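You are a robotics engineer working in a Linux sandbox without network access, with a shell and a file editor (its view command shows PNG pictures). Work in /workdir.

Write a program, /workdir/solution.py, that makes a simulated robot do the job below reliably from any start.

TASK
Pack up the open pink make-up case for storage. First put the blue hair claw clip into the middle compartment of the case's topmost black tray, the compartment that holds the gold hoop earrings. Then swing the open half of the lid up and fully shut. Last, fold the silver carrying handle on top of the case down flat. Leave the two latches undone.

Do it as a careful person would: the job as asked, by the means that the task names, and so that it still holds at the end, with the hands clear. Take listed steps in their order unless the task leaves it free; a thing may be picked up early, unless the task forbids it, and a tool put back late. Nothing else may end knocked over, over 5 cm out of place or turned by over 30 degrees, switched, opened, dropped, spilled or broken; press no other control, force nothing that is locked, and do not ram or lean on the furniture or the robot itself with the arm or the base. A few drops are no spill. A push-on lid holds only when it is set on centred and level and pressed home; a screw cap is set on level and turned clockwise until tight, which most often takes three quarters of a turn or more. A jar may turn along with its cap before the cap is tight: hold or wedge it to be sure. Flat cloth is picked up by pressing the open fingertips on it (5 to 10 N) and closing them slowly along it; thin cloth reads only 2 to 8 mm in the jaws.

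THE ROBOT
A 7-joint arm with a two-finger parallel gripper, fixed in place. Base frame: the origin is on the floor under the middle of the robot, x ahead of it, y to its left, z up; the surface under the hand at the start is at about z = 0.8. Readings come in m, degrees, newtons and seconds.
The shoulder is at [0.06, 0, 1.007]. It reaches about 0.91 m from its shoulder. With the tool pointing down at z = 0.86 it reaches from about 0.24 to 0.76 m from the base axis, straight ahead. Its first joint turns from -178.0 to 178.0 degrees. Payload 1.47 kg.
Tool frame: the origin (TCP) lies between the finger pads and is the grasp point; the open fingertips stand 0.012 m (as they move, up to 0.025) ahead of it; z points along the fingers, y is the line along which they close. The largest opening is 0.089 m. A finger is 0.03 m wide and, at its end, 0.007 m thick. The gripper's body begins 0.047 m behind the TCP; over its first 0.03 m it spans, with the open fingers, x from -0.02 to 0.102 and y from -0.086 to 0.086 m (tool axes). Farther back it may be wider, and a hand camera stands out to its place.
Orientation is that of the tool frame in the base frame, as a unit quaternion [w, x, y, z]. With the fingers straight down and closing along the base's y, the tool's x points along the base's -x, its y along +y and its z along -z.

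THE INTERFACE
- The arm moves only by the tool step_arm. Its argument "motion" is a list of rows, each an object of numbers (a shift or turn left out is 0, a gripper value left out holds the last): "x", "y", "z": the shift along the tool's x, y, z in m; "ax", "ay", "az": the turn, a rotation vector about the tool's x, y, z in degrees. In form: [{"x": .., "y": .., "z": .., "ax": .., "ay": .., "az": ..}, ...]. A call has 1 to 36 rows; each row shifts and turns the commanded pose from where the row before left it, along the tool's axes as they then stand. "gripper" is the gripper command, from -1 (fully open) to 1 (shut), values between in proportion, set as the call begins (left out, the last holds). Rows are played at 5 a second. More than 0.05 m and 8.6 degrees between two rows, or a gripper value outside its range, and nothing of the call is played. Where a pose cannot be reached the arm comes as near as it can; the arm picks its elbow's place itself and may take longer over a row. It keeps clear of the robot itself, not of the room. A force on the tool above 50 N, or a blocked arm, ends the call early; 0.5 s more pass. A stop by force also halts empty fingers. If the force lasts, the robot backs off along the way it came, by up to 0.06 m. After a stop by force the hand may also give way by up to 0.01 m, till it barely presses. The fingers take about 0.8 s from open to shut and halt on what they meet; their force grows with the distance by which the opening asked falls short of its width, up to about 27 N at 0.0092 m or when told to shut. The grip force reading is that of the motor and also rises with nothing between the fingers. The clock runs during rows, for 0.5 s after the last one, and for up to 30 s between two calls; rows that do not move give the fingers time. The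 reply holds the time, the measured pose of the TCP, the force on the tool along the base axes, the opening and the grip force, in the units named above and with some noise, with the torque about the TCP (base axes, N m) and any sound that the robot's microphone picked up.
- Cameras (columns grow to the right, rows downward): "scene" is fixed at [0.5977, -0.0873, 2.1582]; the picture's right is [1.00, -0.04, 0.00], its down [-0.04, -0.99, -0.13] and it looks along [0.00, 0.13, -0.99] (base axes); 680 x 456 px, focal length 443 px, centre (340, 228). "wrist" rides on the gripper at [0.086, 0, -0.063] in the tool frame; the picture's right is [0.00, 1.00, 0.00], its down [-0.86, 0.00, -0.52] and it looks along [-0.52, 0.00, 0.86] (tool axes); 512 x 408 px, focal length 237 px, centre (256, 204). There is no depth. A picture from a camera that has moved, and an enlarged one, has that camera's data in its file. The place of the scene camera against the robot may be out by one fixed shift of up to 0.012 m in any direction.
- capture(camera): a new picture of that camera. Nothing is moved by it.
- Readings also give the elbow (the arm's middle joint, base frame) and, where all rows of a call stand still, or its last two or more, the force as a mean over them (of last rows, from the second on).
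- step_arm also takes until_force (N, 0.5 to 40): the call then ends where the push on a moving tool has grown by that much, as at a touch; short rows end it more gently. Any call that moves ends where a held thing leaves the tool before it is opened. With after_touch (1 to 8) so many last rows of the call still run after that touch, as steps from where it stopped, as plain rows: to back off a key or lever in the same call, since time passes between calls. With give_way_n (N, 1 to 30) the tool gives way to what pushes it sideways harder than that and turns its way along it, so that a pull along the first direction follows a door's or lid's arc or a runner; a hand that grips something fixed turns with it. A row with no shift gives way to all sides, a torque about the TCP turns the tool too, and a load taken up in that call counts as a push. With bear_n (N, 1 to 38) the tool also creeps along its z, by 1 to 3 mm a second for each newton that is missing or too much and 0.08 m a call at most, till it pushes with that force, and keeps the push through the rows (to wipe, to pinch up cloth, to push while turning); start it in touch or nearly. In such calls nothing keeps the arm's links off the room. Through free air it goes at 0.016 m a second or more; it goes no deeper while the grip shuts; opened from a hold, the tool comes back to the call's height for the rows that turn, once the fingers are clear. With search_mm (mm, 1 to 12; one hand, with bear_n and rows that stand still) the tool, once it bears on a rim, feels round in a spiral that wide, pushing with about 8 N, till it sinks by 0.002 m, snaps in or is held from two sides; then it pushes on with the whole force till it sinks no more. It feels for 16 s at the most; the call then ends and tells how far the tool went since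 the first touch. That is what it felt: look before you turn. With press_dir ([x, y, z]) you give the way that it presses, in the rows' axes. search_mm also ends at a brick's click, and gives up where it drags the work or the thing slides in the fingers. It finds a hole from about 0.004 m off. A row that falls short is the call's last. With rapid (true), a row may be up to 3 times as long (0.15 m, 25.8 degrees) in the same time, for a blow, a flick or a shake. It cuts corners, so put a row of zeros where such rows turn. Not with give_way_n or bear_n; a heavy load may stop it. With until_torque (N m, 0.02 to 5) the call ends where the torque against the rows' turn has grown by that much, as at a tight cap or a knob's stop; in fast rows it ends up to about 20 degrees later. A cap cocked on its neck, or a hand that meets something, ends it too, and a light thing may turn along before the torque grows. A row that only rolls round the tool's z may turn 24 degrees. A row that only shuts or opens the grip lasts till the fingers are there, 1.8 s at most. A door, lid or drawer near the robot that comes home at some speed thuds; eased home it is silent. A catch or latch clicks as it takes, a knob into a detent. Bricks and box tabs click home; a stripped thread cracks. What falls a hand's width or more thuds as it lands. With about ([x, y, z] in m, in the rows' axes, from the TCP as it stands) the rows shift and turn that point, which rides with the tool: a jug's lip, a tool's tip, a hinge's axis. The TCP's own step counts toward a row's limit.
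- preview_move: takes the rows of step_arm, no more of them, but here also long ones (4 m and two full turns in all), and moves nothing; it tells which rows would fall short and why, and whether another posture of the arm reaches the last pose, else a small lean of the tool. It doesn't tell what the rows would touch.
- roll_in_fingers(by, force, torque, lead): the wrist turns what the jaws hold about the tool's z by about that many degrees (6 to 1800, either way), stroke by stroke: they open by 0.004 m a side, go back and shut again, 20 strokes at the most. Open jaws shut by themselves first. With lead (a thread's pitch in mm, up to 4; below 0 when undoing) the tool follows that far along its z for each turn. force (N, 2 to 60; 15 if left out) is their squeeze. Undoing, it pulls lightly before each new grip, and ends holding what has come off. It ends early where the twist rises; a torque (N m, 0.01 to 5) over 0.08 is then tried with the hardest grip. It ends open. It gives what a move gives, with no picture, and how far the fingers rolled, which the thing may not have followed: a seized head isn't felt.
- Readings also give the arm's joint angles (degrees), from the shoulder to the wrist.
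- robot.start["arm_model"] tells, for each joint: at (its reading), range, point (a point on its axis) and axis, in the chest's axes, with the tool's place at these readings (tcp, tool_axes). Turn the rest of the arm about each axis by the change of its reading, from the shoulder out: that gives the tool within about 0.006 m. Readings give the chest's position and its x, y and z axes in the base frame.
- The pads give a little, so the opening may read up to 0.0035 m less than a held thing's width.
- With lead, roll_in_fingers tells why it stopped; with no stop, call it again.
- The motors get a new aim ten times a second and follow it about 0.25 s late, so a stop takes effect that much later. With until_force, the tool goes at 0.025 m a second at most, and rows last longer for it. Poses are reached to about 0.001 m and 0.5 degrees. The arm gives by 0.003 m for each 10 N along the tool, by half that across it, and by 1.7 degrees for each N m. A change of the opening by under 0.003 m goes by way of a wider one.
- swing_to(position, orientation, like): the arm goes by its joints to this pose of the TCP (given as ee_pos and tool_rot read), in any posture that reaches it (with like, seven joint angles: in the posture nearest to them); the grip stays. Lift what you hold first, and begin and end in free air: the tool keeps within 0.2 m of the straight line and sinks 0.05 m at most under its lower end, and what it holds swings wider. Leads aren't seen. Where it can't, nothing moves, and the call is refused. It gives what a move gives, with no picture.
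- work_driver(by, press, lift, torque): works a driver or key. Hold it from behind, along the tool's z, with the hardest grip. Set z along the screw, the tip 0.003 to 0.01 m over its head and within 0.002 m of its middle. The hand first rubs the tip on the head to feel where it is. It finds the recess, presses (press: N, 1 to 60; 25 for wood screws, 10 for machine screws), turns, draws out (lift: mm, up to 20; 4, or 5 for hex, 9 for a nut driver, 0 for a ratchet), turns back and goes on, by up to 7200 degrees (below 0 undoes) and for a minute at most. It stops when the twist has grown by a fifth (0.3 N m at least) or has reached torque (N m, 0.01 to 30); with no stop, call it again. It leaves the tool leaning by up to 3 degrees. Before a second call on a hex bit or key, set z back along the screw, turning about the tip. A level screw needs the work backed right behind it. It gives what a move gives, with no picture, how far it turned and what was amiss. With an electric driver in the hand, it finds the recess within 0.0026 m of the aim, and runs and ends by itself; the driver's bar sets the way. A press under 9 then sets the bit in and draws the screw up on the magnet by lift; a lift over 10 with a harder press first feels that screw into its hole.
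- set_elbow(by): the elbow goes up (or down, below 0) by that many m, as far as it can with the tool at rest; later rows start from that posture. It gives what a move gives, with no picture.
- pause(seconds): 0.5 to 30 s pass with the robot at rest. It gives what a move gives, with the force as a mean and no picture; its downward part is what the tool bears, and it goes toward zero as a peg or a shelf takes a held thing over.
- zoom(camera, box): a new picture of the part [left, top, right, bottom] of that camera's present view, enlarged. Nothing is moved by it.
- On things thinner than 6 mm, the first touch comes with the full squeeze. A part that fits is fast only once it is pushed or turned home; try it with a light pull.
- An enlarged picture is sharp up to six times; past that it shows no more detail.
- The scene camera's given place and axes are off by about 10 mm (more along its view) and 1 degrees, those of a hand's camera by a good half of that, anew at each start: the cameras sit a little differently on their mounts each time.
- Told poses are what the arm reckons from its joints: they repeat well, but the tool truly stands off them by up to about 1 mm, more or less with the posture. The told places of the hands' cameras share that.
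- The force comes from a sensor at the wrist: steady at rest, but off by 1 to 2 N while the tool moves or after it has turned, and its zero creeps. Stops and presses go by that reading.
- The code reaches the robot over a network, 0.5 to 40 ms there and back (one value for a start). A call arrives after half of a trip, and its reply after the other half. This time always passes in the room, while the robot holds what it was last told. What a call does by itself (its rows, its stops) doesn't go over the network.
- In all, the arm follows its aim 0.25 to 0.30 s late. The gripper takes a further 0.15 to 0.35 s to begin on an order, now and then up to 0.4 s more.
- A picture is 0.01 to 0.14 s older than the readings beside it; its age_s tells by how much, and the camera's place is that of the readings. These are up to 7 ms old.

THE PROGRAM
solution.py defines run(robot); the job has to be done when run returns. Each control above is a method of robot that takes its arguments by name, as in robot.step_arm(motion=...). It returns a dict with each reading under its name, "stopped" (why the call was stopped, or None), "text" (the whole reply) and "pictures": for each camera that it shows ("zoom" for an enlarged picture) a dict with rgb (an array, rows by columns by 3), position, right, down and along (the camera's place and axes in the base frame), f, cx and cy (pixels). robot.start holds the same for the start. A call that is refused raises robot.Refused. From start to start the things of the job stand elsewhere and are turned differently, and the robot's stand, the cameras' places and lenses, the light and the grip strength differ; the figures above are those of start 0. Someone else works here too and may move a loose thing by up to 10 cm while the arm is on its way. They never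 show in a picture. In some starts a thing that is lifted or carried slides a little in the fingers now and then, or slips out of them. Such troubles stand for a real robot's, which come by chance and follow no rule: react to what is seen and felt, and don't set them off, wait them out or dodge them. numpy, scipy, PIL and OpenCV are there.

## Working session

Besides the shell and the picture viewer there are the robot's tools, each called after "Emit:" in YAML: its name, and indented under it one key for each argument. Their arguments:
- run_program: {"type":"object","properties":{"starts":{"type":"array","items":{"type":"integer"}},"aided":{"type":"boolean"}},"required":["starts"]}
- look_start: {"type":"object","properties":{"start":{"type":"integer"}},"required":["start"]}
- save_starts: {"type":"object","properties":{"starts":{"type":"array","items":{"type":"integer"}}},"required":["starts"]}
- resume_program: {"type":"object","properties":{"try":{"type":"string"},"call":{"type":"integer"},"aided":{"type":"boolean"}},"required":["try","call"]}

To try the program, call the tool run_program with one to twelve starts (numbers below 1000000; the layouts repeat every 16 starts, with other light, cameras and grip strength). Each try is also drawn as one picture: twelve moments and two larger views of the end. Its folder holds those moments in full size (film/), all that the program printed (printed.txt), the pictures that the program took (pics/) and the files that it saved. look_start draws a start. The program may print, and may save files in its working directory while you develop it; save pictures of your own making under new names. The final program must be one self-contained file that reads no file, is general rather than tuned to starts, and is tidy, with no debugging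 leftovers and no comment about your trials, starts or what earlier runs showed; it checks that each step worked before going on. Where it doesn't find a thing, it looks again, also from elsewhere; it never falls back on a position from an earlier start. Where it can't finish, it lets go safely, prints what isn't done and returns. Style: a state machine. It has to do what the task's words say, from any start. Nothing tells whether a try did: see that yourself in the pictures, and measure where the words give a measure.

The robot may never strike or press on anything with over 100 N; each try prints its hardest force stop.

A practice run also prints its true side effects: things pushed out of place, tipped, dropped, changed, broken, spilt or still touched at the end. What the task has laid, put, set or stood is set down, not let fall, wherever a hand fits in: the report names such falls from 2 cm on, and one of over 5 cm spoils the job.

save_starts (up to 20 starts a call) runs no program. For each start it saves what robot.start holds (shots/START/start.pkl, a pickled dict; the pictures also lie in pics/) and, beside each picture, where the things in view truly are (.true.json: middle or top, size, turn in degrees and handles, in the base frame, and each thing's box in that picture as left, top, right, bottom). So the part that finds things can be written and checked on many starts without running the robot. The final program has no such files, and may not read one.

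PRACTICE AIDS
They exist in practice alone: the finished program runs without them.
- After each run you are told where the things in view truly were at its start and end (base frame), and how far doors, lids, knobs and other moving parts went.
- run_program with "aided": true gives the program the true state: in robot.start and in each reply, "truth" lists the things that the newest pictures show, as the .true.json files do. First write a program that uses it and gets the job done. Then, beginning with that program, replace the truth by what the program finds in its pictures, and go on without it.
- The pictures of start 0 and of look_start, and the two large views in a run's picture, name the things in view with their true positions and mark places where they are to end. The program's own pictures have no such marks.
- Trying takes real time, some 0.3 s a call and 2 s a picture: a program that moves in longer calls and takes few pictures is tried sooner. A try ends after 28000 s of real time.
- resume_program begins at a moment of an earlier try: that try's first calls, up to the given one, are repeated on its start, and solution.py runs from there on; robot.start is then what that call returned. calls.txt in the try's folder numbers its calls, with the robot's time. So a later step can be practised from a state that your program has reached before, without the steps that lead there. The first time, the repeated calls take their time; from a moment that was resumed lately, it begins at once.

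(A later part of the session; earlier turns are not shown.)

Emit:
run_program:
  starts: [0]
  aided: true

```text
start 0: the program ran to its end; ended at 11 s after 12 calls; force stops 0; side effects: none; picture: runs/002_start0/film.png
truly, at the start (base frame, m): hair claw clip middle [0.459, 0.215, 0.816], turned -31.0 degrees; lift-out tray jewellery compartment top [0.722, 0.17, 1.121], turned 0.0 degrees; make-up case plain lid middle [0.722, -0.151, 0.992], turned to 92.0 degrees (shut 0.0, open 92.0); make-up case handle middle [0.722, 0.191, 1.324], turned to 0.0 degrees (shut 0.0, open 88.0); blotting sheet box middle [0.603, 0.136, 1.132], turned -1.0 degrees; make-up case left latch middle [0.582, 0.206, 1.288], turned to 120.0 degrees (shut 0.0, open 120.0); nail gem box middle [0.603, 0.204, 1.132], turned 1.0 degrees; eyeshadow palette lid middle [0.656, 0.108, 1.052], turned to -0.0 degrees (shut 0.0, open 120.0); eyeshadow palette middle [0.656, 0.108, 1.043], turned 1.0 degrees; hoop earring middle [0.727, 0.133, 1.123], turned 10.0 degrees; lift-out tray middle [0.722, 0.17, 1.144], turned 0.0 degrees; hoop earring middle [0.718, 0.201, 1.123], turned -90.0 degrees; earring card middle [0.722, 0.198, 1.121], turned 14.0 degrees; make-up case upper plain-side tray middle [0.722, 0.107, 1.045], slid to 0.0 (shut 0.0, open 0.115); make-up case handle lid middle [0.722, 0.268, 1.14], turned to -0.0 degrees (shut 0.0, open 92.0); make-up case upper handle-side tray middle [0.722, 0.232, 1.045], slid to 0.0 (shut 0.0, open 0.115)
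truly, at the end (base frame, m): hair claw clip middle [0.459, 0.215, 0.816], turned -31.0 degrees; lift-out tray jewellery compartment top [0.722, 0.17, 1.121], turned 0.0 degrees; make-up case plain lid middle [0.722, -0.151, 0.992], turned to 92.0 degrees (shut 0.0, open 92.0); make-up case handle middle [0.722, 0.191, 1.324], turned to 0.0 degrees (shut 0.0, open 88.0); make-up case left latch middle [0.582, 0.206, 1.288], turned to 120.0 degrees (shut 0.0, open 120.0); blotting sheet box middle [0.603, 0.136, 1.132], turned -1.0 degrees; nail gem box middle [0.603, 0.204, 1.132], turned 1.0 degrees; eyeshadow palette lid middle [0.656, 0.108, 1.052], turned to -0.0 degrees (shut 0.0, open 120.0); eyeshadow palette middle [0.656, 0.108, 1.043], turned 1.0 degrees; hoop earring middle [0.727, 0.133, 1.123], turned 10.0 degrees; lift-out tray middle [0.722, 0.17, 1.144], turned 0.0 degrees; hoop earring middle [0.718, 0.201, 1.123], turned -90.0 degrees; earring card middle [0.722, 0.198, 1.121], turned 14.0 degrees; make-up case upper plain-side tray middle [0.722, 0.107, 1.045], slid to 0.0 (shut 0.0, open 0.115); make-up case handle lid middle [0.722, 0.268, 1.14], turned to -0.0 degrees (shut 0.0, open 92.0); make-up case lower plain-side tray middle [0.722, 0.107, 0.981], slid to 0.0 (shut 0.0, open 0.115)
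truly, parts that move: make-up case plain lid turns from 0 (shut) to 92 (open) degrees: 92 at the start, 92 to 92 on the way, 92 at the end; make-up case handle turns from 0 (shut) to 88 (open) degrees: 0 at the start, 0 to 0 on the way, 0 at the end; make-up case left latch turns from 0 (shut) to 120 (open) degrees: 120 at the start, 120 to 120 on the way, 120 at the end; eyeshadow palette lid turns from 0 (shut) to 120 (open) degrees: -0 at the start, -0 to -0 on the way, -0 at the end; make-up case upper plain-side tray slides from 0 (shut) to 115 (open) mm: 0 at the start, 0 to 0 on the way, 0 at the end; make-up case handle lid turns from 0 (shut) to 92 (open) degrees: -0 at the start, -0 to -0 on the way, -0 at the end; make-up case upper handle-side tray slides from 0 (shut) to 115 (open) mm: 0 at the start, 0 to 0 on the way, 0 at the end; hair claw jaw turns from 0 (shut) to 50 (open) degrees: -0 at the start, -0 to -0 on the way, -0 at the end
lid', 'centre': [0.722, -0.151, 0.992], 'handles': [[0.722, -0.27, 1.084]], 'moves': 'turns', 'axis': [1.0, 0.0, 0.0], 'pivot': [0.722, 0.031, 0.958], 'now': 92.0, 'shut_open': [0.0, 92.0]}, {'name': 'make-up case handle', 'centre': [0.722, 0.191, 1.324], 'handles': [[0.722, 0.191, 1.34]], 'moves': 'turns', 'axis': [-1.0, 0.0, 0.0], 'pivot': [0.722, 0.191, 1.268], 'now': 0.0, 'shut_open': [0.0, 88.0]}, {'name': 'make-up case left latch', 'centre': [0.582, 0.206, 1.288], 'handles': [[0.582, 0.221, 1.309]], 'moves': 'turns', 'axis': [-1.0, 0.0, 0.0], 'pivot': [0.582, 0.192, 1.266], 'now': 120.0, 'shut_open': [0.0, 120.0]}, {'name': 'blotting sheet box', 'centre': [0.603, 0.136, 1.132], 'size': [0.074, 0.05, 0.022], 'yaw': -1.0, 'tilt': 0, 'foot_top_z': [1.121, 1.143]}, {'name': 'nail gem box', 'centre': [0.603, 0.204, 1.132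], 'size': [0.074, 0.05, 0.022], 'yaw': 1.0, 'tilt': 0, 'foot_top_z': [1.121, 1.143]}, {'name': 'eyeshadow palette lid', 'centre': [0.656, 0.108, 1.052], 'handles': [[0.657, 0.072, 1.052]], 'moves': 'turns', 'axis': [-1.0, -0.02, 0.0], 'pivot': [0.655, 0.143, 1.049], 'now': -0.0, 'shut_open': [0.0, 120.0]}, {'name': 'eyeshadow palette', 'centre': [0.656, 0.108, 1.043], 'size': [0.11, 0.07, 0.009], 'yaw': 1.0, 'tilt': 0, 'foot_top_z': [1.039, 1.048]}, {'name': 'hoop earring', 'centre': [0.727, 0.133, 1.123], 'size': [0.06, 0.06, 0.003], 'yaw': 10.0, 'tilt': 0, 'foot_top_z': [1.121, 1.124]}, {'name': 'lift-out tray', 'centre': [0.722, 0.17, 1.144], 'size': [0.356, 0.143, 0.052], 'yaw': 0.0, 'tilt': 0, 'foot_top_z': [1.118, 1.17]}, {'name': 'hoop earring', 'centre': [0.718, 0.201, 1.123], 'size': [0.062, 0.062, 0.003], 'yaw': -90.0, 'tilt': 0, 'foot_top_z': [1.122, 1.125]}, {'name': 'earring card', 'centre': [0.722, 0.198, 1.121], 'size': [0.056, 0.066, 0.001], 'yaw': 14.0, 'tilt': 0, 'foot_top_z': [1.121, 1.122]}, {'name': 'make-up case upper plain-side tray', 'centre': [0.722, 0.107, 1.045], 'handles': [[0.722, 0.048, 1.068]], 'moves': 'slides', 'axis': [0.0, -1.0, 0.0], 'now': 0.0, 'shut_open': [0.0, 0.115]}, {'name': 'make-up case handle lid', 'centre': [0.722, 0.268, 1.14], 'handles': [[0.817, 0.173, 1.255]], 'moves': 'turns', 'axis': [-1.0, 0.0, 0.0], 'pivot': [0.722, 0.309, 0.958], 'now': -0.0, 'shut_open': [0.0, 92.0]}, {'name': 'make-up case lower plain-side tray', 'centre': [0.722, 0.107, 0.981], 'handles': [[0.722, 0.048, 1.004]], 'moves': 'slides', 'axis': [0.0, -1.0, 0.0], 'now': 0.0, 'shut_open': [0.0, 0.115]}], 'pictures': {}}
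```

```bash
cd /workdir; ls -R runs/002_start0 | head -60; cut -c1-600 runs/002_start0/printed.txt | head -120; cat runs/002_start0/calls.txt | cut -c1-200
```

```text
runs/002_start0:
calls.txt
film
film.png
pics
printed.txt
solution.py

runs/002_start0/film:
00_0s.png
01_0s.png
02_7s.png
03_7s.png
04_7s.png
05_7s.png
06_7s.png
07_7s.png
08_7s.png
09_7s.png
10_11s.png
11_11s.png

runs/002_start0/pics:
000_scene.json
000_scene.png
000_wrist.json
000_wrist.png
001_zoom.json
001_zoom.png
002_zoom.json
002_zoom.png
004_zoom.json
004_zoom.png
008_wrist.json
008_wrist.png
009_scene.json
009_scene.png
011_wrist.json
011_wrist.png
012_zoom.json
012_zoom.png
/workdir/runs/002_start0 3.13.15 (main, Aug  5 2026, 12:25:43) [GCC 15.3.0] True ['Refused', 'start']
2.85 times; it has an f, cx and cy of its own
{'position': array([ 0.5977, -0.0873,  2.1582]), 'right': array([ 0.9993, -0.0373,  0.    ]), 'down': array([-0.037 , -0.9913, -0.1267]), 'along': array([ 0.0047,  0.1266, -0.9919]), 'f': 1263.1, 'cx': 183.2, 'cy': 421.8, 'age_s': 0.061, 'rgb': (456, 680, 3)}
{'position': array([0.3428, 0.0596, 1.2927]), 'right': array([-0.0022,  1.    ,  0.0011]), 'down': array([0.8564, 0.0013, 0.5164]), 'along': array([ 0.5164,  0.0021, -0.8564]), 'f': 1510.7, 'cx': -247.6, 'cy': 663.0, 'age_s': 0.032, 'rgb': (408, 512, 3)}
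time: 2.1
ee_pos: [0.3587, 0.1995, 0.9493]
tool_rot: [-0.001, 0.0, 1.0, -0.001]
force: [0.6, 0.1, 0.3]
torque: [0.0, 0.09, 0.0]
gripper_width: 0.0888
grasp_force: 0.1
joint angles: [104.0, -44.1, -59.0, 137.4, -38.5, 73.6, -113.3]
elbow: [0.148, -0.168, 1.236]
joints allow a turn about the tool's z of: [320.0, -80.0]
chest position: [-0.0001, 0.0001, 1.0072]
chest axes: [[1.0, 0.0, 0.0], [0.0, 1.0, 0.0], [0.0, 0.0, 1.0]]
dict_keys(['stopped', 'text', 'time', 'ee_pos', 'tool_rot', 'force', 'torque', 'gripper_width', 'grasp_force', 'joint angles', 'elbow', "joints allow a turn about the tool's z of", 'chest position', 'chest axes', 'truth', 'pictures']) dict_keys([])
time: 4.0
ee_pos: [0.3585, 0.199, 1.2297]
tool_rot: [0.0, -0.001, 1.0, 0.002]
force: [0.6, -0.1, 0.2]
torque: [0.01, 0.08, 0.0]
gripper_width: 0.0888
grasp_force: 0.0
joint angles: [110.5, -29.6, -47.6, 86.6, -23.2, 112.4, -122.6]
elbow: [0.1359, -0.093, 1.279]
joints allow a turn about the tool's z of: [320.0, -90.0]
chest position: [-0.0001, 0.0001, 1.0072]
chest axes: [[1.0, 0.0, 0.0], [0.0, 1.0, 0.0], [0.0, 0.0, 1.0]]
time: 7.3
ee_pos: [0.4497, 0.0503, 1.3302]
tool_rot: [0.0, 0.948, -0.001, 0.317]
force: [0.2, -0.1, 0.4]
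torque: [0.02, 0.07, 0.01]
gripper_width: 0.0888
grasp_force: 0.1
joint angles: [0.5, -31.2, 5.8, 99.6, -1.0, 74.6, 6.5]
elbow: [-0.0472, 0.004, 1.2849]
chest position: [-0.0001, 0.0001, 1.0072]
chest axes: [[1.0, 0.0, 0.0], [0.0, 1.0, 0.0], [0.0, 0.0, 1.0]]
taken
time: 10.4
ee_pos: [0.3993, 0.0501, 1.2498]
tool_rot: [0.0, 0.741, 0.001, 0.672]
force: [0.7, -1.0, 0.3]
torque: [0.02, 0.06, 0.15]
gripper_width: 0.0888
grasp_force: 0.1
joint angles: [40.8, -51.1, 6.5, 147.5, 96.4, -43.9, -86.6]
elbow: [-0.092, -0.123, 1.2319]
chest position: [-0.0001, 0.0001, 1.0072]
chest axes: [[1.0, 0.0, 0.0], [0.0, 1.0, 0.0], [0.0, 0.0, 1.0]]
{'stopped': None, 'text': 'would fall short: row 2 (row 2: the arm is stretched; short by 0.151 m and 0.0 degrees; no clear posture reaches the last pose from here)', 'would fall short': 'row 2 (row 2: the arm is stretched; short by 0.151 m and 0.0 degrees; no clear posture reaches the last pose from here)', 'truth': [{'name': 'hair claw clip', 'centre': [0.459, 0.215, 0.816], 'size': [0.041, 0.012, 0.032], 'yaw': -31.0, 'tilt': 0, 'foot_top_z': [0.8, 0.832]}, {'name': 'lift-out tray jewellery compartment', 'top': [0.722, 0.17, 1.121], 'size': [0.108, 0.134], 'yaw': 0.0}, {'name': 'make-up cas
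1 0.1 s zoom
2 0.1 s zoom
3 2.1 s step_arm
4 2.1 s zoom
5 4.0 s step_arm
6 7.3 s swing_to
7 7.3 s capture
8 7.4 s capture
9 10.4 s swing_to
10 10.5 s capture
11 10.5 s zoom
12 10.6 s preview_move
```

View /workdir/runs/002_start0/film.png

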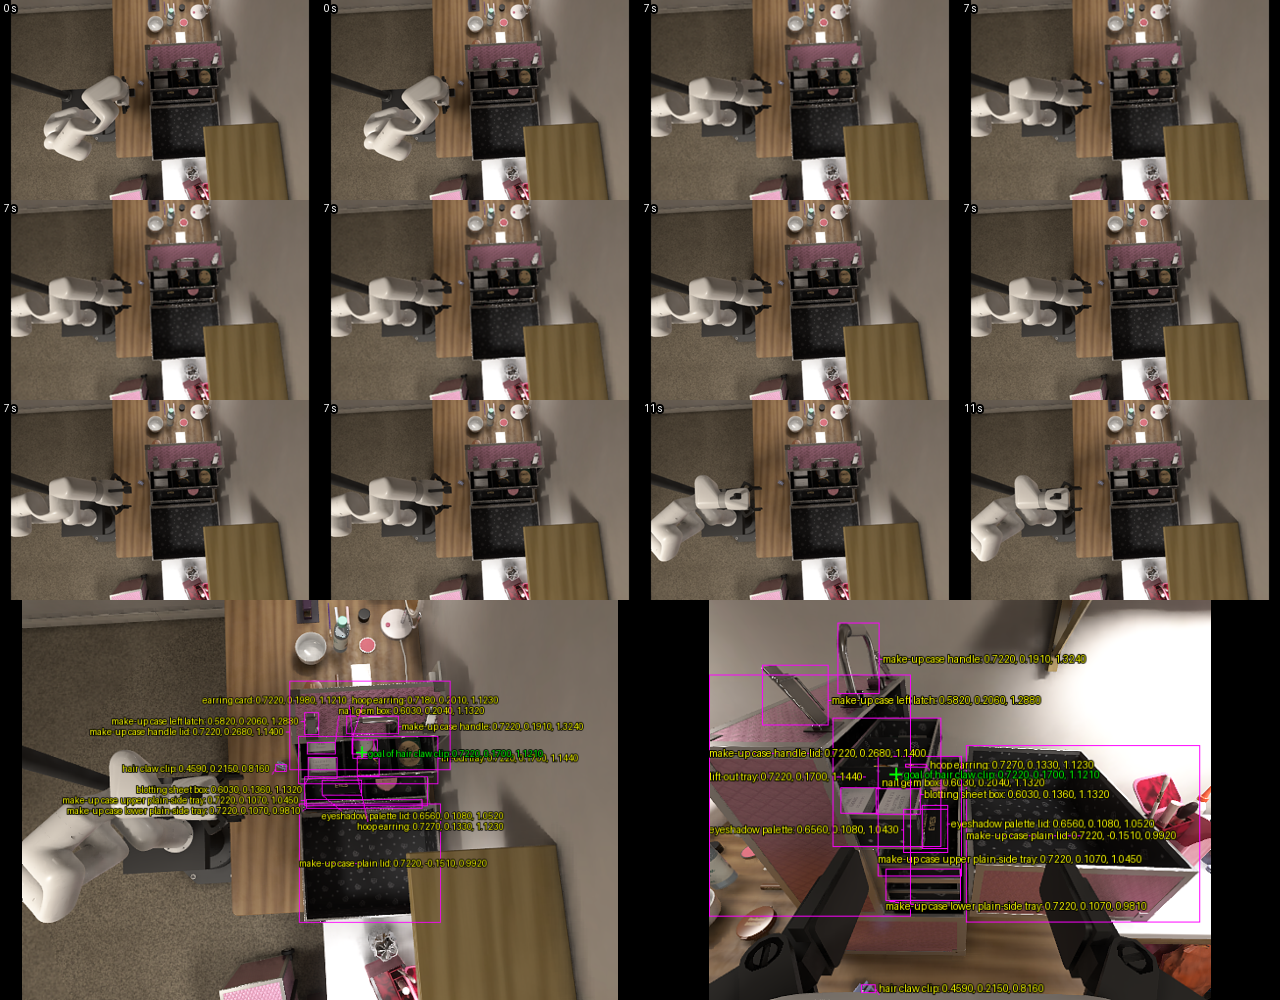

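```bash
cd /workdir; cat > mont.py <<'EOF'
import sys
from PIL import Image
def mont(files,out,cols=2,scale=1.0):
    ims=[Image.open(f).convert('RGB') if isinstance(f,str) else Image.fromarray(f) for f in files]
    ims=[i.resize((int(i.width*scale),int(i.height*scale)),Image.LANCZOS) for i in ims]
    w=max(i.width for i in ims);h=max(i.height for i in ims)
    rows=(len(ims)+cols-1)//cols
    M=Image.new('RGB',(cols*w,rows*h))
    for k,i in enumerate(ims): M.paste(i,((k%cols)*w,(k//cols)*h))
    M.save(out)
if __name__=='__main__':
    mont(sys.argv[4:],sys.argv[1],int(sys.argv[2]),float(sys.argv[3]))
EOF
P=runs/002_start0/pics; python3 mont.py /tmp/m.png 2 1 $P/001_zoom.png $P/002_zoom.png $P/004_zoom.png $P/008_wrist.png $P/011_wrist.png $P/012_zoom.png
```

```text
(no output)
```

View /tmp/m.png

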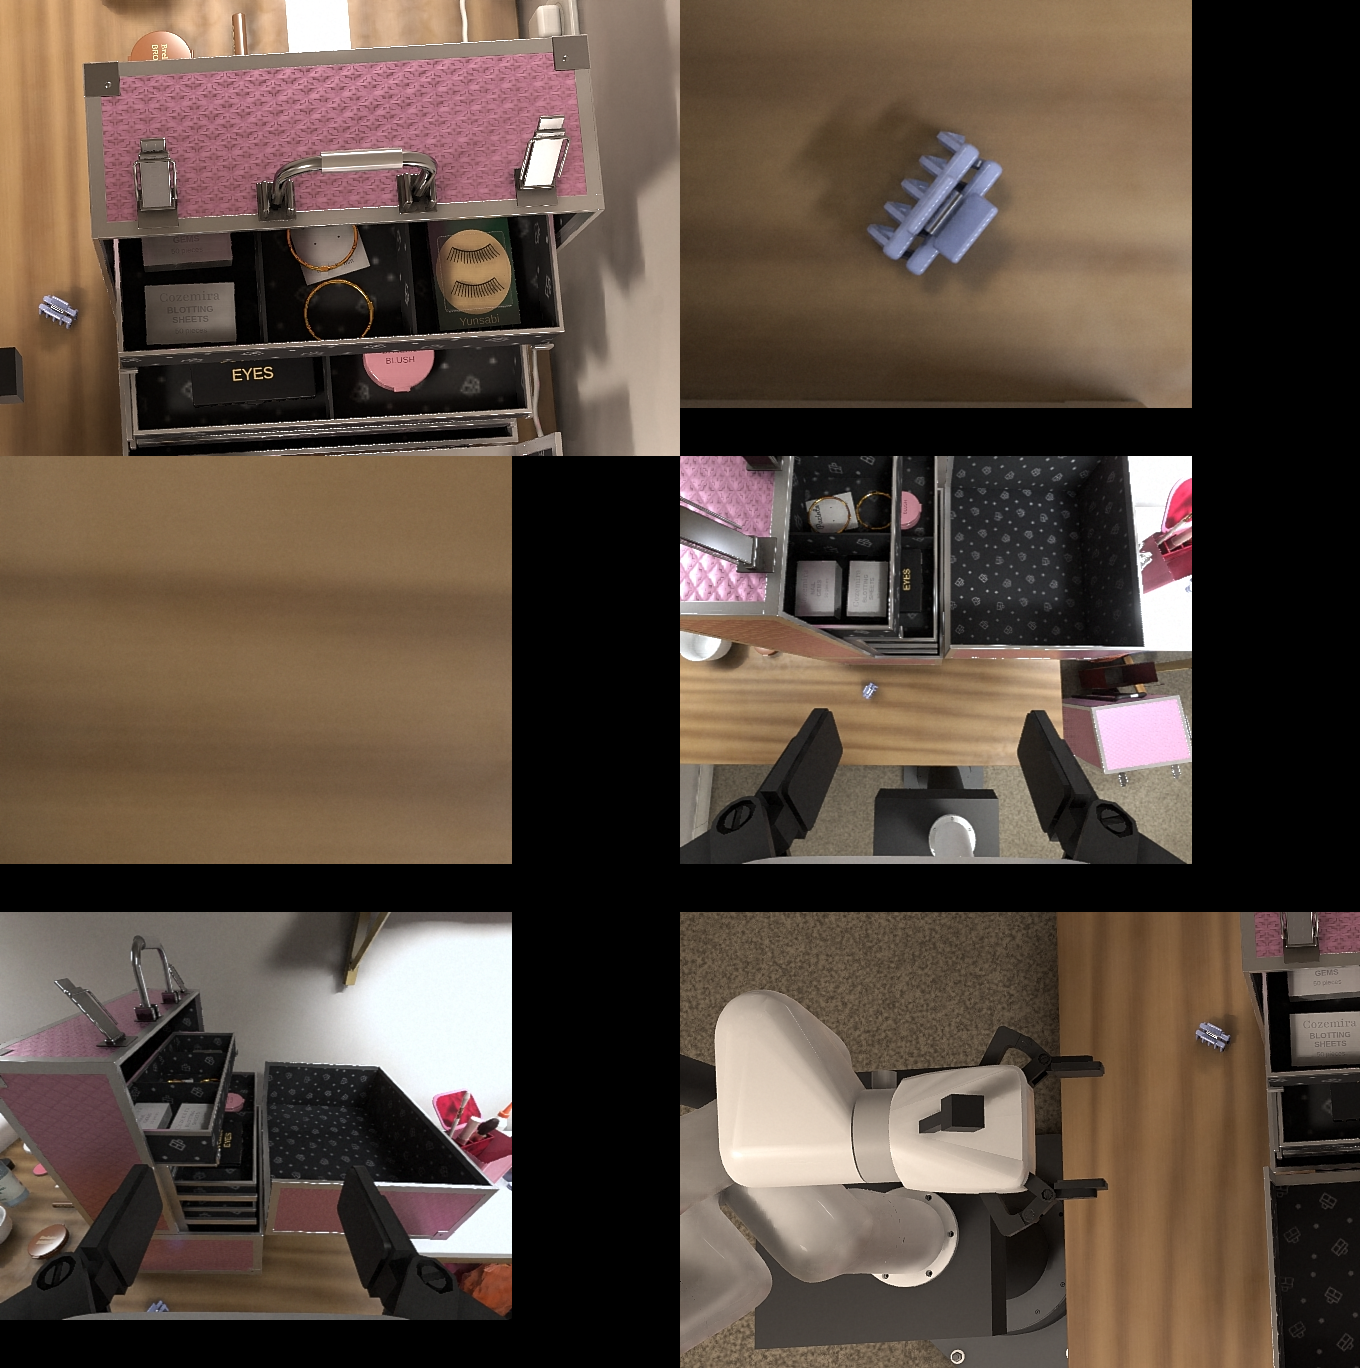

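```bash
cd /workdir; cat > dev.py <<'EOF'
import numpy as np, json, pickle, os, glob
from scipy.spatial.transform import Rotation as Rot
np.set_printoptions(precision=4,suppress=True,linewidth=170)
def q2R(q): return Rot.from_quat([q[1],q[2],q[3],q[0]]).as_matrix()
def R2q(R):
    x,y,z,w=Rot.from_matrix(R).as_quat(); return [float(w),float(x),float(y),float(z)]
def unit(a):
    a=np.array(a,float); return a/np.linalg.norm(a)
def frame(z,x):
    z=unit(z); x=np.array(x,float); x=unit(x-z*(x@z))
    return np.c_[x,np.cross(z,x),z]
def rot(axis,deg): return Rot.from_rotvec(unit(axis)*np.radians(deg)).as_matrix()
def T(R,p):
    M=np.eye(4); M[:3,:3]=R; M[:3,3]=p; return M
def case_from_truth(things):
    t={x['name']:x for x in things}
    c=t['lift-out tray jewellery compartment']
    return T(rot([0,0,1],c['yaw']),[c['top'][0],c['top'][1],0])
def project(cam,P):
    d=np.asarray(P,float)-cam['position']; z=d@cam['along']
    return np.stack([cam['cx']+cam['f']*(d@cam['right'])/z,cam['cy']+cam['f']*(d@cam['down'])/z],-1)
def ray(cam,uv):
    uv=np.asarray(uv,float)
    return (uv[...,:1]-cam['cx'])/cam['f']*np.array(cam['right'])+(uv[...,1:]-cam['cy'])/cam['f']*np.array(cam['down'])+np.array(cam['along'])
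def loadpic(path):
    from PIL import Image
    c={k:(np.array(v) if isinstance(v,list) else v) for k,v in json.load(open(path[:-4]+'.json')).items()}
    c['rgb']=np.array(Image.open(path).convert('RGB')); return c
class Dev:
    def __init__(s,robot): s.robot=robot; s.r=robot.start
    @property
    def pose(s): return T(q2R(s.r['tool_rot']),s.r['ee_pos'])
    def show(s,tag=''):
        r=s.r; print(tag,'t',r['time'],'p',r['ee_pos'],'F',r['force'],'M',r['torque'],'w',r['gripper_width'],r['grasp_force'],'q',r['joint angles'],'stop',r['stopped'],[l for l in r['text'].split('\n') if 'sound' in l or 'hear' in l or 'short' in l])
    def rows(s,poses,step=0.04,turn=7):
        rows=[];A=s.pose
        for B in poses:
            rv=Rot.from_matrix(A[:3,:3].T@B[:3,:3]).as_rotvec()
            n=int(max(1,np.ceil(np.linalg.norm(B[:3,3]-A[:3,3])/step),np.ceil(np.degrees(np.linalg.norm(rv))/turn)))
            for i in range(n):
                R=A[:3,:3]@Rot.from_rotvec(rv*i/n).as_matrix()
                d=R.T@(B[:3,3]-A[:3,3])/n
                rows.append(dict(zip(['x','y','z','ax','ay','az'],map(float,[*d,*np.degrees(rv/n)]))))
            A=B
        return rows
    def go(s,*poses,step=0.04,turn=7,**kw):
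        rows=s.rows(poses,step,turn)
        for i in range(0,len(rows),36):
            s.r=s.robot.step_arm(motion=rows[i:i+36],**kw)
            if s.r['stopped']: break
        return s.r
    def grip(s,g,n=5):
        s.r=s.robot.step_arm(motion=[{}]*n,gripper=g); return s.r
    def swing(s,M,like=None):
        kw={} if like is None else dict(like=[float(a) for a in like])
        s.r=s.robot.swing_to(position=[float(a) for a in M[:3,3]],orientation=R2q(M[:3,:3]),**kw); return s.r
    def cap(s,c='wrist'): return s.robot.capture(camera=c)['pictures'][c]
    def zoom_at(s,c,cam,P,half):
        uv=project(cam,P); h,w=cam['rgb'].shape[:2]
        x=np.clip(uv[0],half,w-half); y=np.clip(uv[1],half*h/w,h-half*h/w)
        return s.robot.zoom(camera=c,box=[int(x-half),int(y-half*h/w),int(x+half),int(y+half*h/w)])['pictures']['zoom']
EOF
cat > solution.py <<'EOF'
import sys; sys.path.insert(0,'/workdir')
from dev import *
def run(robot):
    d=Dev(robot); C=case_from_truth(robot.start['truth']); sc=robot.start['pictures']['scene']
    d.go(T(d.pose[:3,:3],[0.36,0.0,1.33]))
    d.swing(T(frame([1,0,-0.0],[0,0,1]),[0.55,-0.05,1.42]),like=[0,-40,0,100,0,20,0]); d.show()
    d.zoom_at('scene',sc,[0.43,-0.05,1.42],110)
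    d.grip(0.1); d.show(); d.zoom_at('scene',sc,[0.48,-0.05,1.42],70)
    d.grip(1); d.show(); d.zoom_at('scene',sc,[0.48,-0.05,1.42],70)
    d.go(T(frame([1,0,-0.0],[0,1,0]),[0.55,-0.05,1.42])); d.show()
    d.zoom_at('scene',sc,[0.48,-0.05,1.42],70)
    d.grip(-1)
    d.go(T(frame([1,0,-0.0],[0,0,1]),[0.55,-0.05,1.42])); d.show()
    for p,z,x in [([-0.25,-0.10,1.36],[1,0,-0.3],[0,0,1]),([-0.17,-0.2,1.36],[1,0.6,-0.4],[0,0,1]),([-0.3,0.1,1.38],[1,-0.3,-0.3],[0,0,1]),([-0.32,-0.1,1.15],[1,0,-0.2],[0,0,1]),([-0.30,-0.2,1.0],[1,0,-0.3],[0,0,1])]:
        d.go(C@T(frame(z,x),p)); d.show(); d.cap()
    d.go(C@T(frame([1,0,-1.3],[0,0,1]),[-0.34,0.02,0.87])); d.show(); w=d.cap()
    d.zoom_at('wrist',w,[0.459,0.215,0.816],50)
    d.go(C@T(frame([1,0.6,-1.3],[0,0,1]),[-0.33,-0.02,0.86])); d.show(); w=d.cap()
    d.zoom_at('wrist',w,[0.459,0.215,0.816],50)
EOF
```

```text
(no output)
```

Emit:
run_program:
  starts: [0]
  aided: true

```text
start 0: the program crashed; ended at 1 s after 2 calls; force stops 0; side effects: none; picture: runs/003_start0/film.png
truly, at the start (base frame, m): hair claw clip middle [0.459, 0.215, 0.816], turned -31.0 degrees; lift-out tray jewellery compartment top [0.722, 0.17, 1.121], turned 0.0 degrees; make-up case plain lid middle [0.722, -0.151, 0.992], turned to 92.0 degrees (shut 0.0, open 92.0); make-up case handle middle [0.722, 0.191, 1.324], turned to 0.0 degrees (shut 0.0, open 88.0); blotting sheet box middle [0.603, 0.136, 1.132], turned -1.0 degrees; make-up case left latch middle [0.582, 0.206, 1.288], turned to 120.0 degrees (shut 0.0, open 120.0); nail gem box middle [0.603, 0.204, 1.132], turned 1.0 degrees; eyeshadow palette lid middle [0.656, 0.108, 1.052], turned to -0.0 degrees (shut 0.0, open 120.0); eyeshadow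 palette middle [0.656, 0.108, 1.043], turned 1.0 degrees; hoop earring middle [0.727, 0.133, 1.123], turned 10.0 degrees; lift-out tray middle [0.722, 0.17, 1.144], turned 0.0 degrees; hoop earring middle [0.718, 0.201, 1.123], turned -90.0 degrees; earring card middle [0.722, 0.198, 1.121], turned 14.0 degrees; make-up case upper plain-side tray middle [0.722, 0.107, 1.045], slid to 0.0 (shut 0.0, open 0.115); make-up case handle lid middle [0.722, 0.268, 1.14], turned to -0.0 degrees (shut 0.0, open 92.0); make-up case upper handle-side tray middle [0.722, 0.232, 1.045], slid to 0.0 (shut 0.0, open 0.115)
truly, at the end (base frame, m): hair claw clip middle [0.459, 0.215, 0.816], turned -31.0 degrees; lift-out tray jewellery compartment top [0.722, 0.17, 1.121], turned 0.0 degrees; make-up case plain lid middle [0.722, -0.151, 0.992], turned to 92.0 degrees (shut 0.0, open 92.0); make-up case handle middle [0.722, 0.191, 1.324], turned to 0.0 degrees (shut 0.0, open 88.0); make-up case left latch middle [0.582, 0.206, 1.288], turned to 120.0 degrees (shut 0.0, open 120.0); blotting sheet box middle [0.603, 0.136, 1.132], turned -1.0 degrees; nail gem box middle [0.603, 0.204, 1.132], turned 1.0 degrees; eyeshadow palette lid middle [0.656, 0.108, 1.052], turned to -0.0 degrees (shut 0.0, open 120.0); eyeshadow palette middle [0.656, 0.108, 1.043], turned 1.0 degrees; hoop earring middle [0.727, 0.133, 1.123], turned 10.0 degrees; lift-out tray middle [0.722, 0.17, 1.144], turned 0.0 degrees
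truly, parts that move: make-up case plain lid turns from 0 (shut) to 92 (open) degrees: 92 at the start, 92 to 92 on the way, 92 at the end; make-up case handle turns from 0 (shut) to 88 (open) degrees: 0 at the start, 0 to 0 on the way, 0 at the end; make-up case left latch turns from 0 (shut) to 120 (open) degrees: 120 at the start, 120 to 120 on the way, 120 at the end; eyeshadow palette lid turns from 0 (shut) to 120 (open) degrees: -0 at the start, -0 to -0 on the way, -0 at the end; make-up case upper plain-side tray slides from 0 (shut) to 115 (open) mm: 0 at the start, 0 to 0 on the way, 0 at the end; make-up case handle lid turns from 0 (shut) to 92 (open) degrees: -0 at the start, -0 to -0 on the way, -0 at the end; make-up case upper handle-side tray slides from 0 (shut) to 115 (open) mm: 0 at the start, 0 to 0 on the way, 0 at the end
Traceback (most recent call last):
  File "solution.py", line 6, in run
    d.swing(T(frame([1,0,-0.0],[0,0,1]),[0.55,-0.05,1.42]),like=[0,-40,0,100,0,20,0]); d.show()
    ~~~~~~~^^^^^^^^^^^^^^^^^^^^^^^^^^^^^^^^^^^^^^^^^^^^^^^^^^^^^^^^^^^^^^^^^^^^^^^^^^
  File "/workdir/dev.py", line 56, in swing
    s.r=s.robot.swing_to(position=[float(a) for a in M[:3,3]],orientation=R2q(M[:3,:3]),**kw); return s.r
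        ~~~~~~~~~~~~~~~~^^^^^^^^^^^^^^^^^^^^^^^^^^^^^^^^^^^^^^^^^^^^^^^^^^^^^^^^^^^^^^^^^^^^^
Refused: it found no way there; nothing moved
```

```bash
cd /workdir; cat >> dev.py <<'EOF'
class Kin:
    def __init__(s,start):
        m=start['arm_model']; ch=np.array(start['chest position']); A=np.array(start['chest axes']).T
        s.q0=np.radians(m['at']); s.lim=np.radians(m['range'])
        s.P=np.array(m['point'])@A.T+ch; s.W=np.array(m['axis'])@A.T; s.W/=np.linalg.norm(s.W,axis=1)[:,None]
        U,_,V=np.linalg.svd(A@np.array(m['tool_axes']).T)
        s.M=T(U@V,A@np.array(m['tcp'])+ch)
        s.K=[np.array([[0,-w[2],w[1]],[w[2],0,-w[0]],[-w[1],w[0],0]]) for w in s.W]
    def chain(s,q):
        G=np.eye(4); out=[]
        for i in range(7):
            a=q[i]-s.q0[i]; K=s.K[i]; R=np.eye(3)+np.sin(a)*K+(1-np.cos(a))*K@K
            G=G@T(R,s.P[i]-R@s.P[i]); out.append(G)
        return out
    def fk(s,q):
        Gs=s.chain(q); M=Gs[-1]@s.M
        P=np.array([G[:3,:3]@p+G[:3,3] for G,p in zip(Gs,s.P)]); W=np.array([G[:3,:3]@w for G,w in zip(Gs,s.W)])
        return M,P,W
    def ik(s,M,q,pref=None,n=60):
        q=np.array(q,float)
        for it in range(n):
            F,P,W=s.fk(q)
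            e=np.r_[M[:3,3]-F[:3,3],0.3*Rot.from_matrix(M[:3,:3]@F[:3,:3].T).as_rotvec()]
            J=np.r_[np.cross(W,F[:3,3]-P).T,0.3*W.T]
            Ji=J.T@np.linalg.inv(J@J.T+1e-4*np.eye(6))
            dq=Ji@e
            if pref is not None and it<n-15:
                g=np.zeros(7); g[2]=pref-q[2]; dq+=0.5*(g-Ji@(J@g))
            elif np.linalg.norm(e)<1e-4: break
            dq*=min(1,0.3/max(1e-9,np.abs(dq).max()))
            q=np.clip(q+dq,s.lim[:,0]+0.02,s.lim[:,1]-0.02)
        return q,np.linalg.norm(e)
EOF
cat > /tmp/t.py <<'EOF'
import sys; sys.path.insert(0,'/workdir')
from dev import *
st=pickle.load(open('shots/0/start.pkl','rb')); k=Kin(st)
M,P,W=k.fk(np.zeros(7)); print(M,P,W,sep='\n')
M,P,W=k.fk(np.radians([0.5,-31.2,5.8,99.6,-1,74.6,6.5])); print(M,P,sep='\n')
q=np.radians([0.5,-31.2,5.8,99.6,-1,74.6,6.5])
for p,z in [([0.55,-0.05,1.42],[1,0,0]),([0.45,0.05,1.33],[1,0,-0.3]),([0.4,0,1.3],[1,0,-1]),([0.3,0,0.82],[0,0,-1]),([0.74,0.13,1.14],[0.6,0,-0.8]),([0.55,-0.2,0.93],[1,0,-0.2])]:
    qq,e=k.ik(T(frame(z,[1,0,1]),p),q,0); print(p,z,np.degrees(qq).round(1),e)
EOF
python3 /tmp/t.py
```

```text
[[-1.      0.      0.0001 -0.0411]
 [-0.     -1.     -0.0001  0.    ]
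 [ 0.0001 -0.0001  1.      1.8896]
 [ 0.      0.      0.      1.    ]]
[[ 0.0599  0.0001  1.0072]
 [ 0.0599  0.0001  1.0072]
 [ 0.0599  0.0001  1.3002]
 [ 0.1124  0.0001  1.3002]
 [ 0.0349  0.0001  1.6427]
 [ 0.0349  0.0001  1.6427]
 [-0.0411  0.      1.7398]]
[[ 0.      0.      1.    ]
 [-0.0001  1.     -0.    ]
 [ 0.      0.      1.    ]
 [-0.0001  1.      0.    ]
 [-0.      0.      1.    ]
 [-0.0001  1.      0.0001]
 [ 0.0001 -0.0001  1.    ]]
[[ 0.7979 -0.0016  0.6028  0.45  ]
 [-0.0011 -1.     -0.0013  0.0506]
 [ 0.6028  0.0004 -0.7979  1.3307]
 [ 0.      0.      0.      1.    ]]
[[ 0.0599  0.0001  1.0072]
 [ 0.0599  0.0001  1.0072]
 [-0.0919 -0.0012  1.2579]
 [-0.0472  0.0045  1.2849]
 [ 0.2409  0.0424  1.4821]
 [ 0.2409  0.0424  1.4821]
 [ 0.3596  0.0508  1.4502]]
[0.55, -0.05, 1.42] [1, 0, 0] [  4.8 -30.2  -4.6 121.6  29.2  -1.8 -31.5] 3.7688004909022694e-05
[0.45, 0.05, 1.33] [1, 0, -0.3] [  6.6 -52.4   1.4 137.8 -18.   22.6  20. ] 5.747250485111522e-06
[0.4, 0, 1.3] [1, 0, -1] [  0.3 -49.3  -0.1 120.7  -0.2  63.6   0.2] 3.6959277350530154e-07
[0.3, 0, 0.82] [0, 0, -1] [ -0.  -32.5  -0.  173.1   0.   39.3  -0. ] 1.2938221944005442e-09
[0.74, 0.13, 1.14] [0.6, 0, -0.8] [ 12.7  16.9   0.   82.3 -10.7  45.1  17.8] 7.109785791844681e-11
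[0.55, -0.2, 0.93] [1, 0, -0.2] [  71.2 -114.9  -80.9  148.7   35.6  -51.3 -136.7] 0.0006713888659807778
```

```bash
cd /workdir; cat > solution.py <<'EOF'
import sys; sys.path.insert(0,'/workdir')
from dev import *
def run(robot):
    d=Dev(robot); C=case_from_truth(robot.start['truth']); sc=robot.start['pictures']['scene']
    d.swing(T(frame([0.6,0,-0.8],[0,0,1]),[0.42,0.0,1.33]),like=[0,-40,0,110,0,60,0]); d.show()
    d.go(T(frame([1,0,-0.0],[0,0,1]),[0.60,0,1.42])); d.show()
    d.zoom_at('scene',sc,[0.43,0,1.42],170)
    d.grip(0.1); d.show(); d.zoom_at('scene',sc,[0.53,0,1.42],70)
    d.grip(1); d.show(); d.zoom_at('scene',sc,[0.53,0,1.42],70)
    d.go(T(frame([1,0,-0.0],[0,1,0]),[0.60,0,1.42])); d.show()
    d.zoom_at('scene',sc,[0.53,0,1.42],70)
    d.grip(-1)
    d.go(T(frame([1,0,-0.0],[0,0,1]),[0.60,0,1.42])); d.show()
    for p,z,x in [([-0.25,-0.10,1.36],[1,0,-0.3],[0,0,1]),([-0.17,-0.2,1.36],[1,0.6,-0.4],[0,0,1]),([-0.3,0.1,1.38],[1,-0.3,-0.5],[0,0,1]),([-0.30,-0.1,1.2],[1,0,-0.6],[0,0,1]),([-0.28,-0.2,1.05],[1,0,-1],[0,0,1])]:
        d.go(C@T(frame(z,x),p)); d.show(); d.cap()
    d.go(C@T(frame([1,0,-1.5],[0,0,1]),[-0.34,0.02,0.87])); d.show(); w=d.cap()
    d.zoom_at('wrist',w,[0.459,0.215,0.816],50)
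    d.go(C@T(frame([1,0.6,-1.5],[0,0,1]),[-0.35,-0.04,0.84])); d.show(); w=d.cap()
    d.zoom_at('wrist',w,[0.459,0.215,0.816],50)
    d.go(C@T(frame([1,-0.6,-1.5],[0,0,1]),[-0.37,0.12,0.84])); d.show(); w=d.cap()
    d.zoom_at('wrist',w,[0.459,0.215,0.816],50)
EOF
```

```text
(no output)
```

Emit:
run_program:
  starts: [0]
  aided: true

```text
start 0: the program ran to its end; ended at 34 s after 30 calls; force stops 0; side effects: none; picture: runs/004_start0/film.png
truly, at the start (base frame, m): hair claw clip middle [0.459, 0.215, 0.816], turned -31.0 degrees; lift-out tray jewellery compartment top [0.722, 0.17, 1.121], turned 0.0 degrees; make-up case plain lid middle [0.722, -0.151, 0.992], turned to 92.0 degrees (shut 0.0, open 92.0); make-up case handle middle [0.722, 0.191, 1.324], turned to 0.0 degrees (shut 0.0, open 88.0); blotting sheet box middle [0.603, 0.136, 1.132], turned -1.0 degrees; make-up case left latch middle [0.582, 0.206, 1.288], turned to 120.0 degrees (shut 0.0, open 120.0); nail gem box middle [0.603, 0.204, 1.132], turned 1.0 degrees; eyeshadow palette lid middle [0.656, 0.108, 1.052], turned to -0.0 degrees (shut 0.0, open 120.0); eyeshadow palette middle [0.656, 0.108, 1.043], turned 1.0 degrees; hoop earring middle [0.727, 0.133, 1.123], turned 10.0 degrees; lift-out tray middle [0.722, 0.17, 1.144], turned 0.0 degrees; hoop earring middle [0.718, 0.201, 1.123], turned -90.0 degrees; earring card middle [0.722, 0.198, 1.121], turned 14.0 degrees; make-up case upper plain-side tray middle [0.722, 0.107, 1.045], slid to 0.0 (shut 0.0, open 0.115); make-up case handle lid middle [0.722, 0.268, 1.14], turned to -0.0 degrees (shut 0.0, open 92.0); make-up case upper handle-side tray middle [0.722, 0.232, 1.045], slid to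 0.0 (shut 0.0, open 0.115)
truly, at the end (base frame, m): hair claw clip middle [0.459, 0.215, 0.816], turned -31.0 degrees; lift-out tray jewellery compartment top [0.722, 0.17, 1.121], turned 0.0 degrees; make-up case plain lid middle [0.722, -0.151, 0.992], turned to 92.0 degrees (shut 0.0, open 92.0); make-up case handle middle [0.722, 0.191, 1.324], turned to 0.0 degrees (shut 0.0, open 88.0); hair claw jaw middle [0.466, 0.226, 0.814], turned to -0.0 degrees (shut 0.0, open 50.0); make-up case middle [0.722, 0.168, 0.965], turned 0.0 degrees; eyeshadow palette lid middle [0.656, 0.108, 1.052], turned to -0.0 degrees (shut 0.0, open 120.0); blotting sheet box middle [0.603, 0.136, 1.132], turned -1.0 degrees; nail gem box middle [0.603, 0.204, 1.132], turned 1.0 degrees; make-up case lower plain-side tray middle [0.722, 0.107, 0.981], slid to 0.0 (shut 0.0, open 0.115); make-up case upper plain-side tray middle [0.722, 0.107, 1.045], slid to 0.0 (shut 0.0, open 0.115); bronzer compact lid middle [0.59, 0.5, 0.813], turned to -0.0 degrees (shut 0.0, open 120.0)
truly, parts that move: make-up case plain lid turns from 0 (shut) to 92 (open) degrees: 92 at the start, 92 to 92 on the way, 92 at the end; make-up case handle turns from 0 (shut) to 88 (open) degrees: 0 at the start, 0 to 0 on the way, 0 at the end; make-up case left latch turns from 0 (shut) to 120 (open) degrees: 120 at the start, 120 to 120 on the way, 120 at the end; eyeshadow palette lid turns from 0 (shut) to 120 (open) degrees: -0 at the start, -0 to -0 on the way, -0 at the end; make-up case upper plain-side tray slides from 0 (shut) to 115 (open) mm: 0 at the start, 0 to 0 on the way, 0 at the end; make-up case handle lid turns from 0 (shut) to 92 (open) degrees: -0 at the start, -0 to -0 on the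 way, -0 at the end; make-up case upper handle-side tray slides from 0 (shut) to 115 (open) mm: 0 at the start, 0 to 0 on the way, 0 at the end; make-up case right latch turns from 0 (shut) to 120 (open) degrees: 120 at the start, 120 to 120 on the way, 120 at the end
 t 3.5 p [0.42, -0.0, 1.3303] F [0.4, -0.3, 0.3] M [0.04, 0.08, 0.02] w 0.0888 0.0 q [0.2, -36.5, -0.1, 102.9, -0.3, 76.7, 0.1] stop None []
 t 5.8 p [0.5995, 0.0, 1.4193] F [0.9, -0.8, 0.5] M [0.0, 0.08, 0.12] w 0.0888 0.1 q [0.7, -21.0, -0.6, 116.5, -0.1, -5.5, -0.1] stop None []
 t 8.4 p [0.5994, 0.0, 1.4194] F [0.7, -0.9, 0.7] M [0.0, 0.1, 0.13] w 0.0404 0.0 q [0.6, -20.9, -0.5, 116.5, -0.1, -5.5, -0.1] stop None []
 t 10.8 p [0.5994, 0.0, 1.4194] F [0.5, -0.7, 0.7] M [0.0, 0.1, 0.11] w 0.0 18.4 q [0.6, -20.9, -0.5, 116.5, -0.1, -5.5, -0.1] stop None []
 t 13.9 p [0.6004, 0.0001, 1.4198] F [1.6, -1.0, 0.4] M [0.0, 0.08, 0.14] w 0.0 19.1 q [8.3, -20.4, -12.3, 113.2, -40.4, -4.2, -53.6] stop None []
 t 20.1 p [0.6, 0.0002, 1.4201] F [0.3, -0.4, 0.6] M [0.01, 0.1, 0.08] w 0.0888 0.1 q [1.5, -20.9, -1.3, 116.2, -0.7, -5.1, 0.1] stop None []
 t 21.5 p [0.4726, 0.0702, 1.3576] F [1.1, -1.1, 0.1] M [0.04, 0.08, 0.15] w 0.0888 0.0 q [-5.9, -47.0, 12.0, 130.3, -0.7, 22.8, 9.7] stop None []
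 t 23.2 p [0.5523, -0.0294, 1.3617] F [0.5, -0.7, 0.2] M [0.03, 0.04, 0.11] w 0.0888 0.1 q [45.3, -37.2, -40.3, 110.2, 16.3, 36.5, -41.8] stop None []
 t 25.9 p [0.4216, 0.2698, 1.3786] F [0.9, -0.4, -0.1] M [0.03, 0.06, 0.02] w 0.0888 0.1 q [-13.8, -31.5, 48.1, 93.1, -28.0, 67.9, 56.4] stop None []
 t 27.9 p [0.4218, 0.0697, 1.2008] F [0.4, -1.2, 1.1] M [0.09, 0.16, 0.13] w 0.0888 0.1 q [14.4, -59.0, 0.8, 150.6, -23.4, 32.5, 28.2] stop None []
 t 29.5 p [0.4418, -0.03, 1.0502] F [0.1, -0.4, 0.2] M [0.05, 0.03, 0.04] w 0.0888 0.0 q [12.1, -51.8, -19.7, 162.0, -26.2, 24.5, 13.1] stop None []
 t 31.7 p [0.3817, 0.1888, 0.8687] F [0.2, -0.2, 0.0] M [0.05, 0.02, 0.02] w 0.0888 0.1 q [-2.1, -26.4, 38.2, 167.0, -30.5, 7.9, 66.3] stop None []
 t 33.3 p [0.3723, 0.1305, 0.8399] F [0.1, -0.3, 0.3] M [0.03, 0.04, 0.02] w 0.0888 0.0 q [-26.3, -12.9, 26.0, 177.3, -51.7, -31.0, 24.4] stop None []
 t 34.2 p [0.3712, 0.1387, 0.8404] F [0.2, -0.3, 0.3] M [0.03, 0.04, 0.04] w 0.0888 0.2 q [-24.0, -15.5, 31.0, 178.6, -42.6, -29.6, 26.3] stop None ["out of reach, approached as far as the arm can: row 1 (row 1: the arm would meet the robot's body; short by 0.009 m and 3.0 degrees)"]
```

```bash
cd /workdir; P=runs/004_start0/pics; ls $P/*.png | tr '\n' ' '; python3 mont.py /tmp/m.png 2 1 $(ls $P/*zoom.png | head -6)
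```

```text
runs/004_start0/pics/000_scene.png runs/004_start0/pics/000_wrist.png runs/004_start0/pics/004_zoom.png runs/004_start0/pics/006_zoom.png runs/004_start0/pics/008_zoom.png runs/004_start0/pics/011_zoom.png runs/004_start0/pics/016_wrist.png runs/004_start0/pics/018_wrist.png runs/004_start0/pics/021_wrist.png runs/004_start0/pics/023_wrist.png runs/004_start0/pics/025_wrist.png runs/004_start0/pics/028_wrist.png runs/004_start0/pics/029_zoom.png runs/004_start0/pics/031_wrist.png runs/004_start0/pics/032_zoom.png runs/004_start0/pics/034_wrist.png runs/004_start0/pics/035_zoom.png 
```

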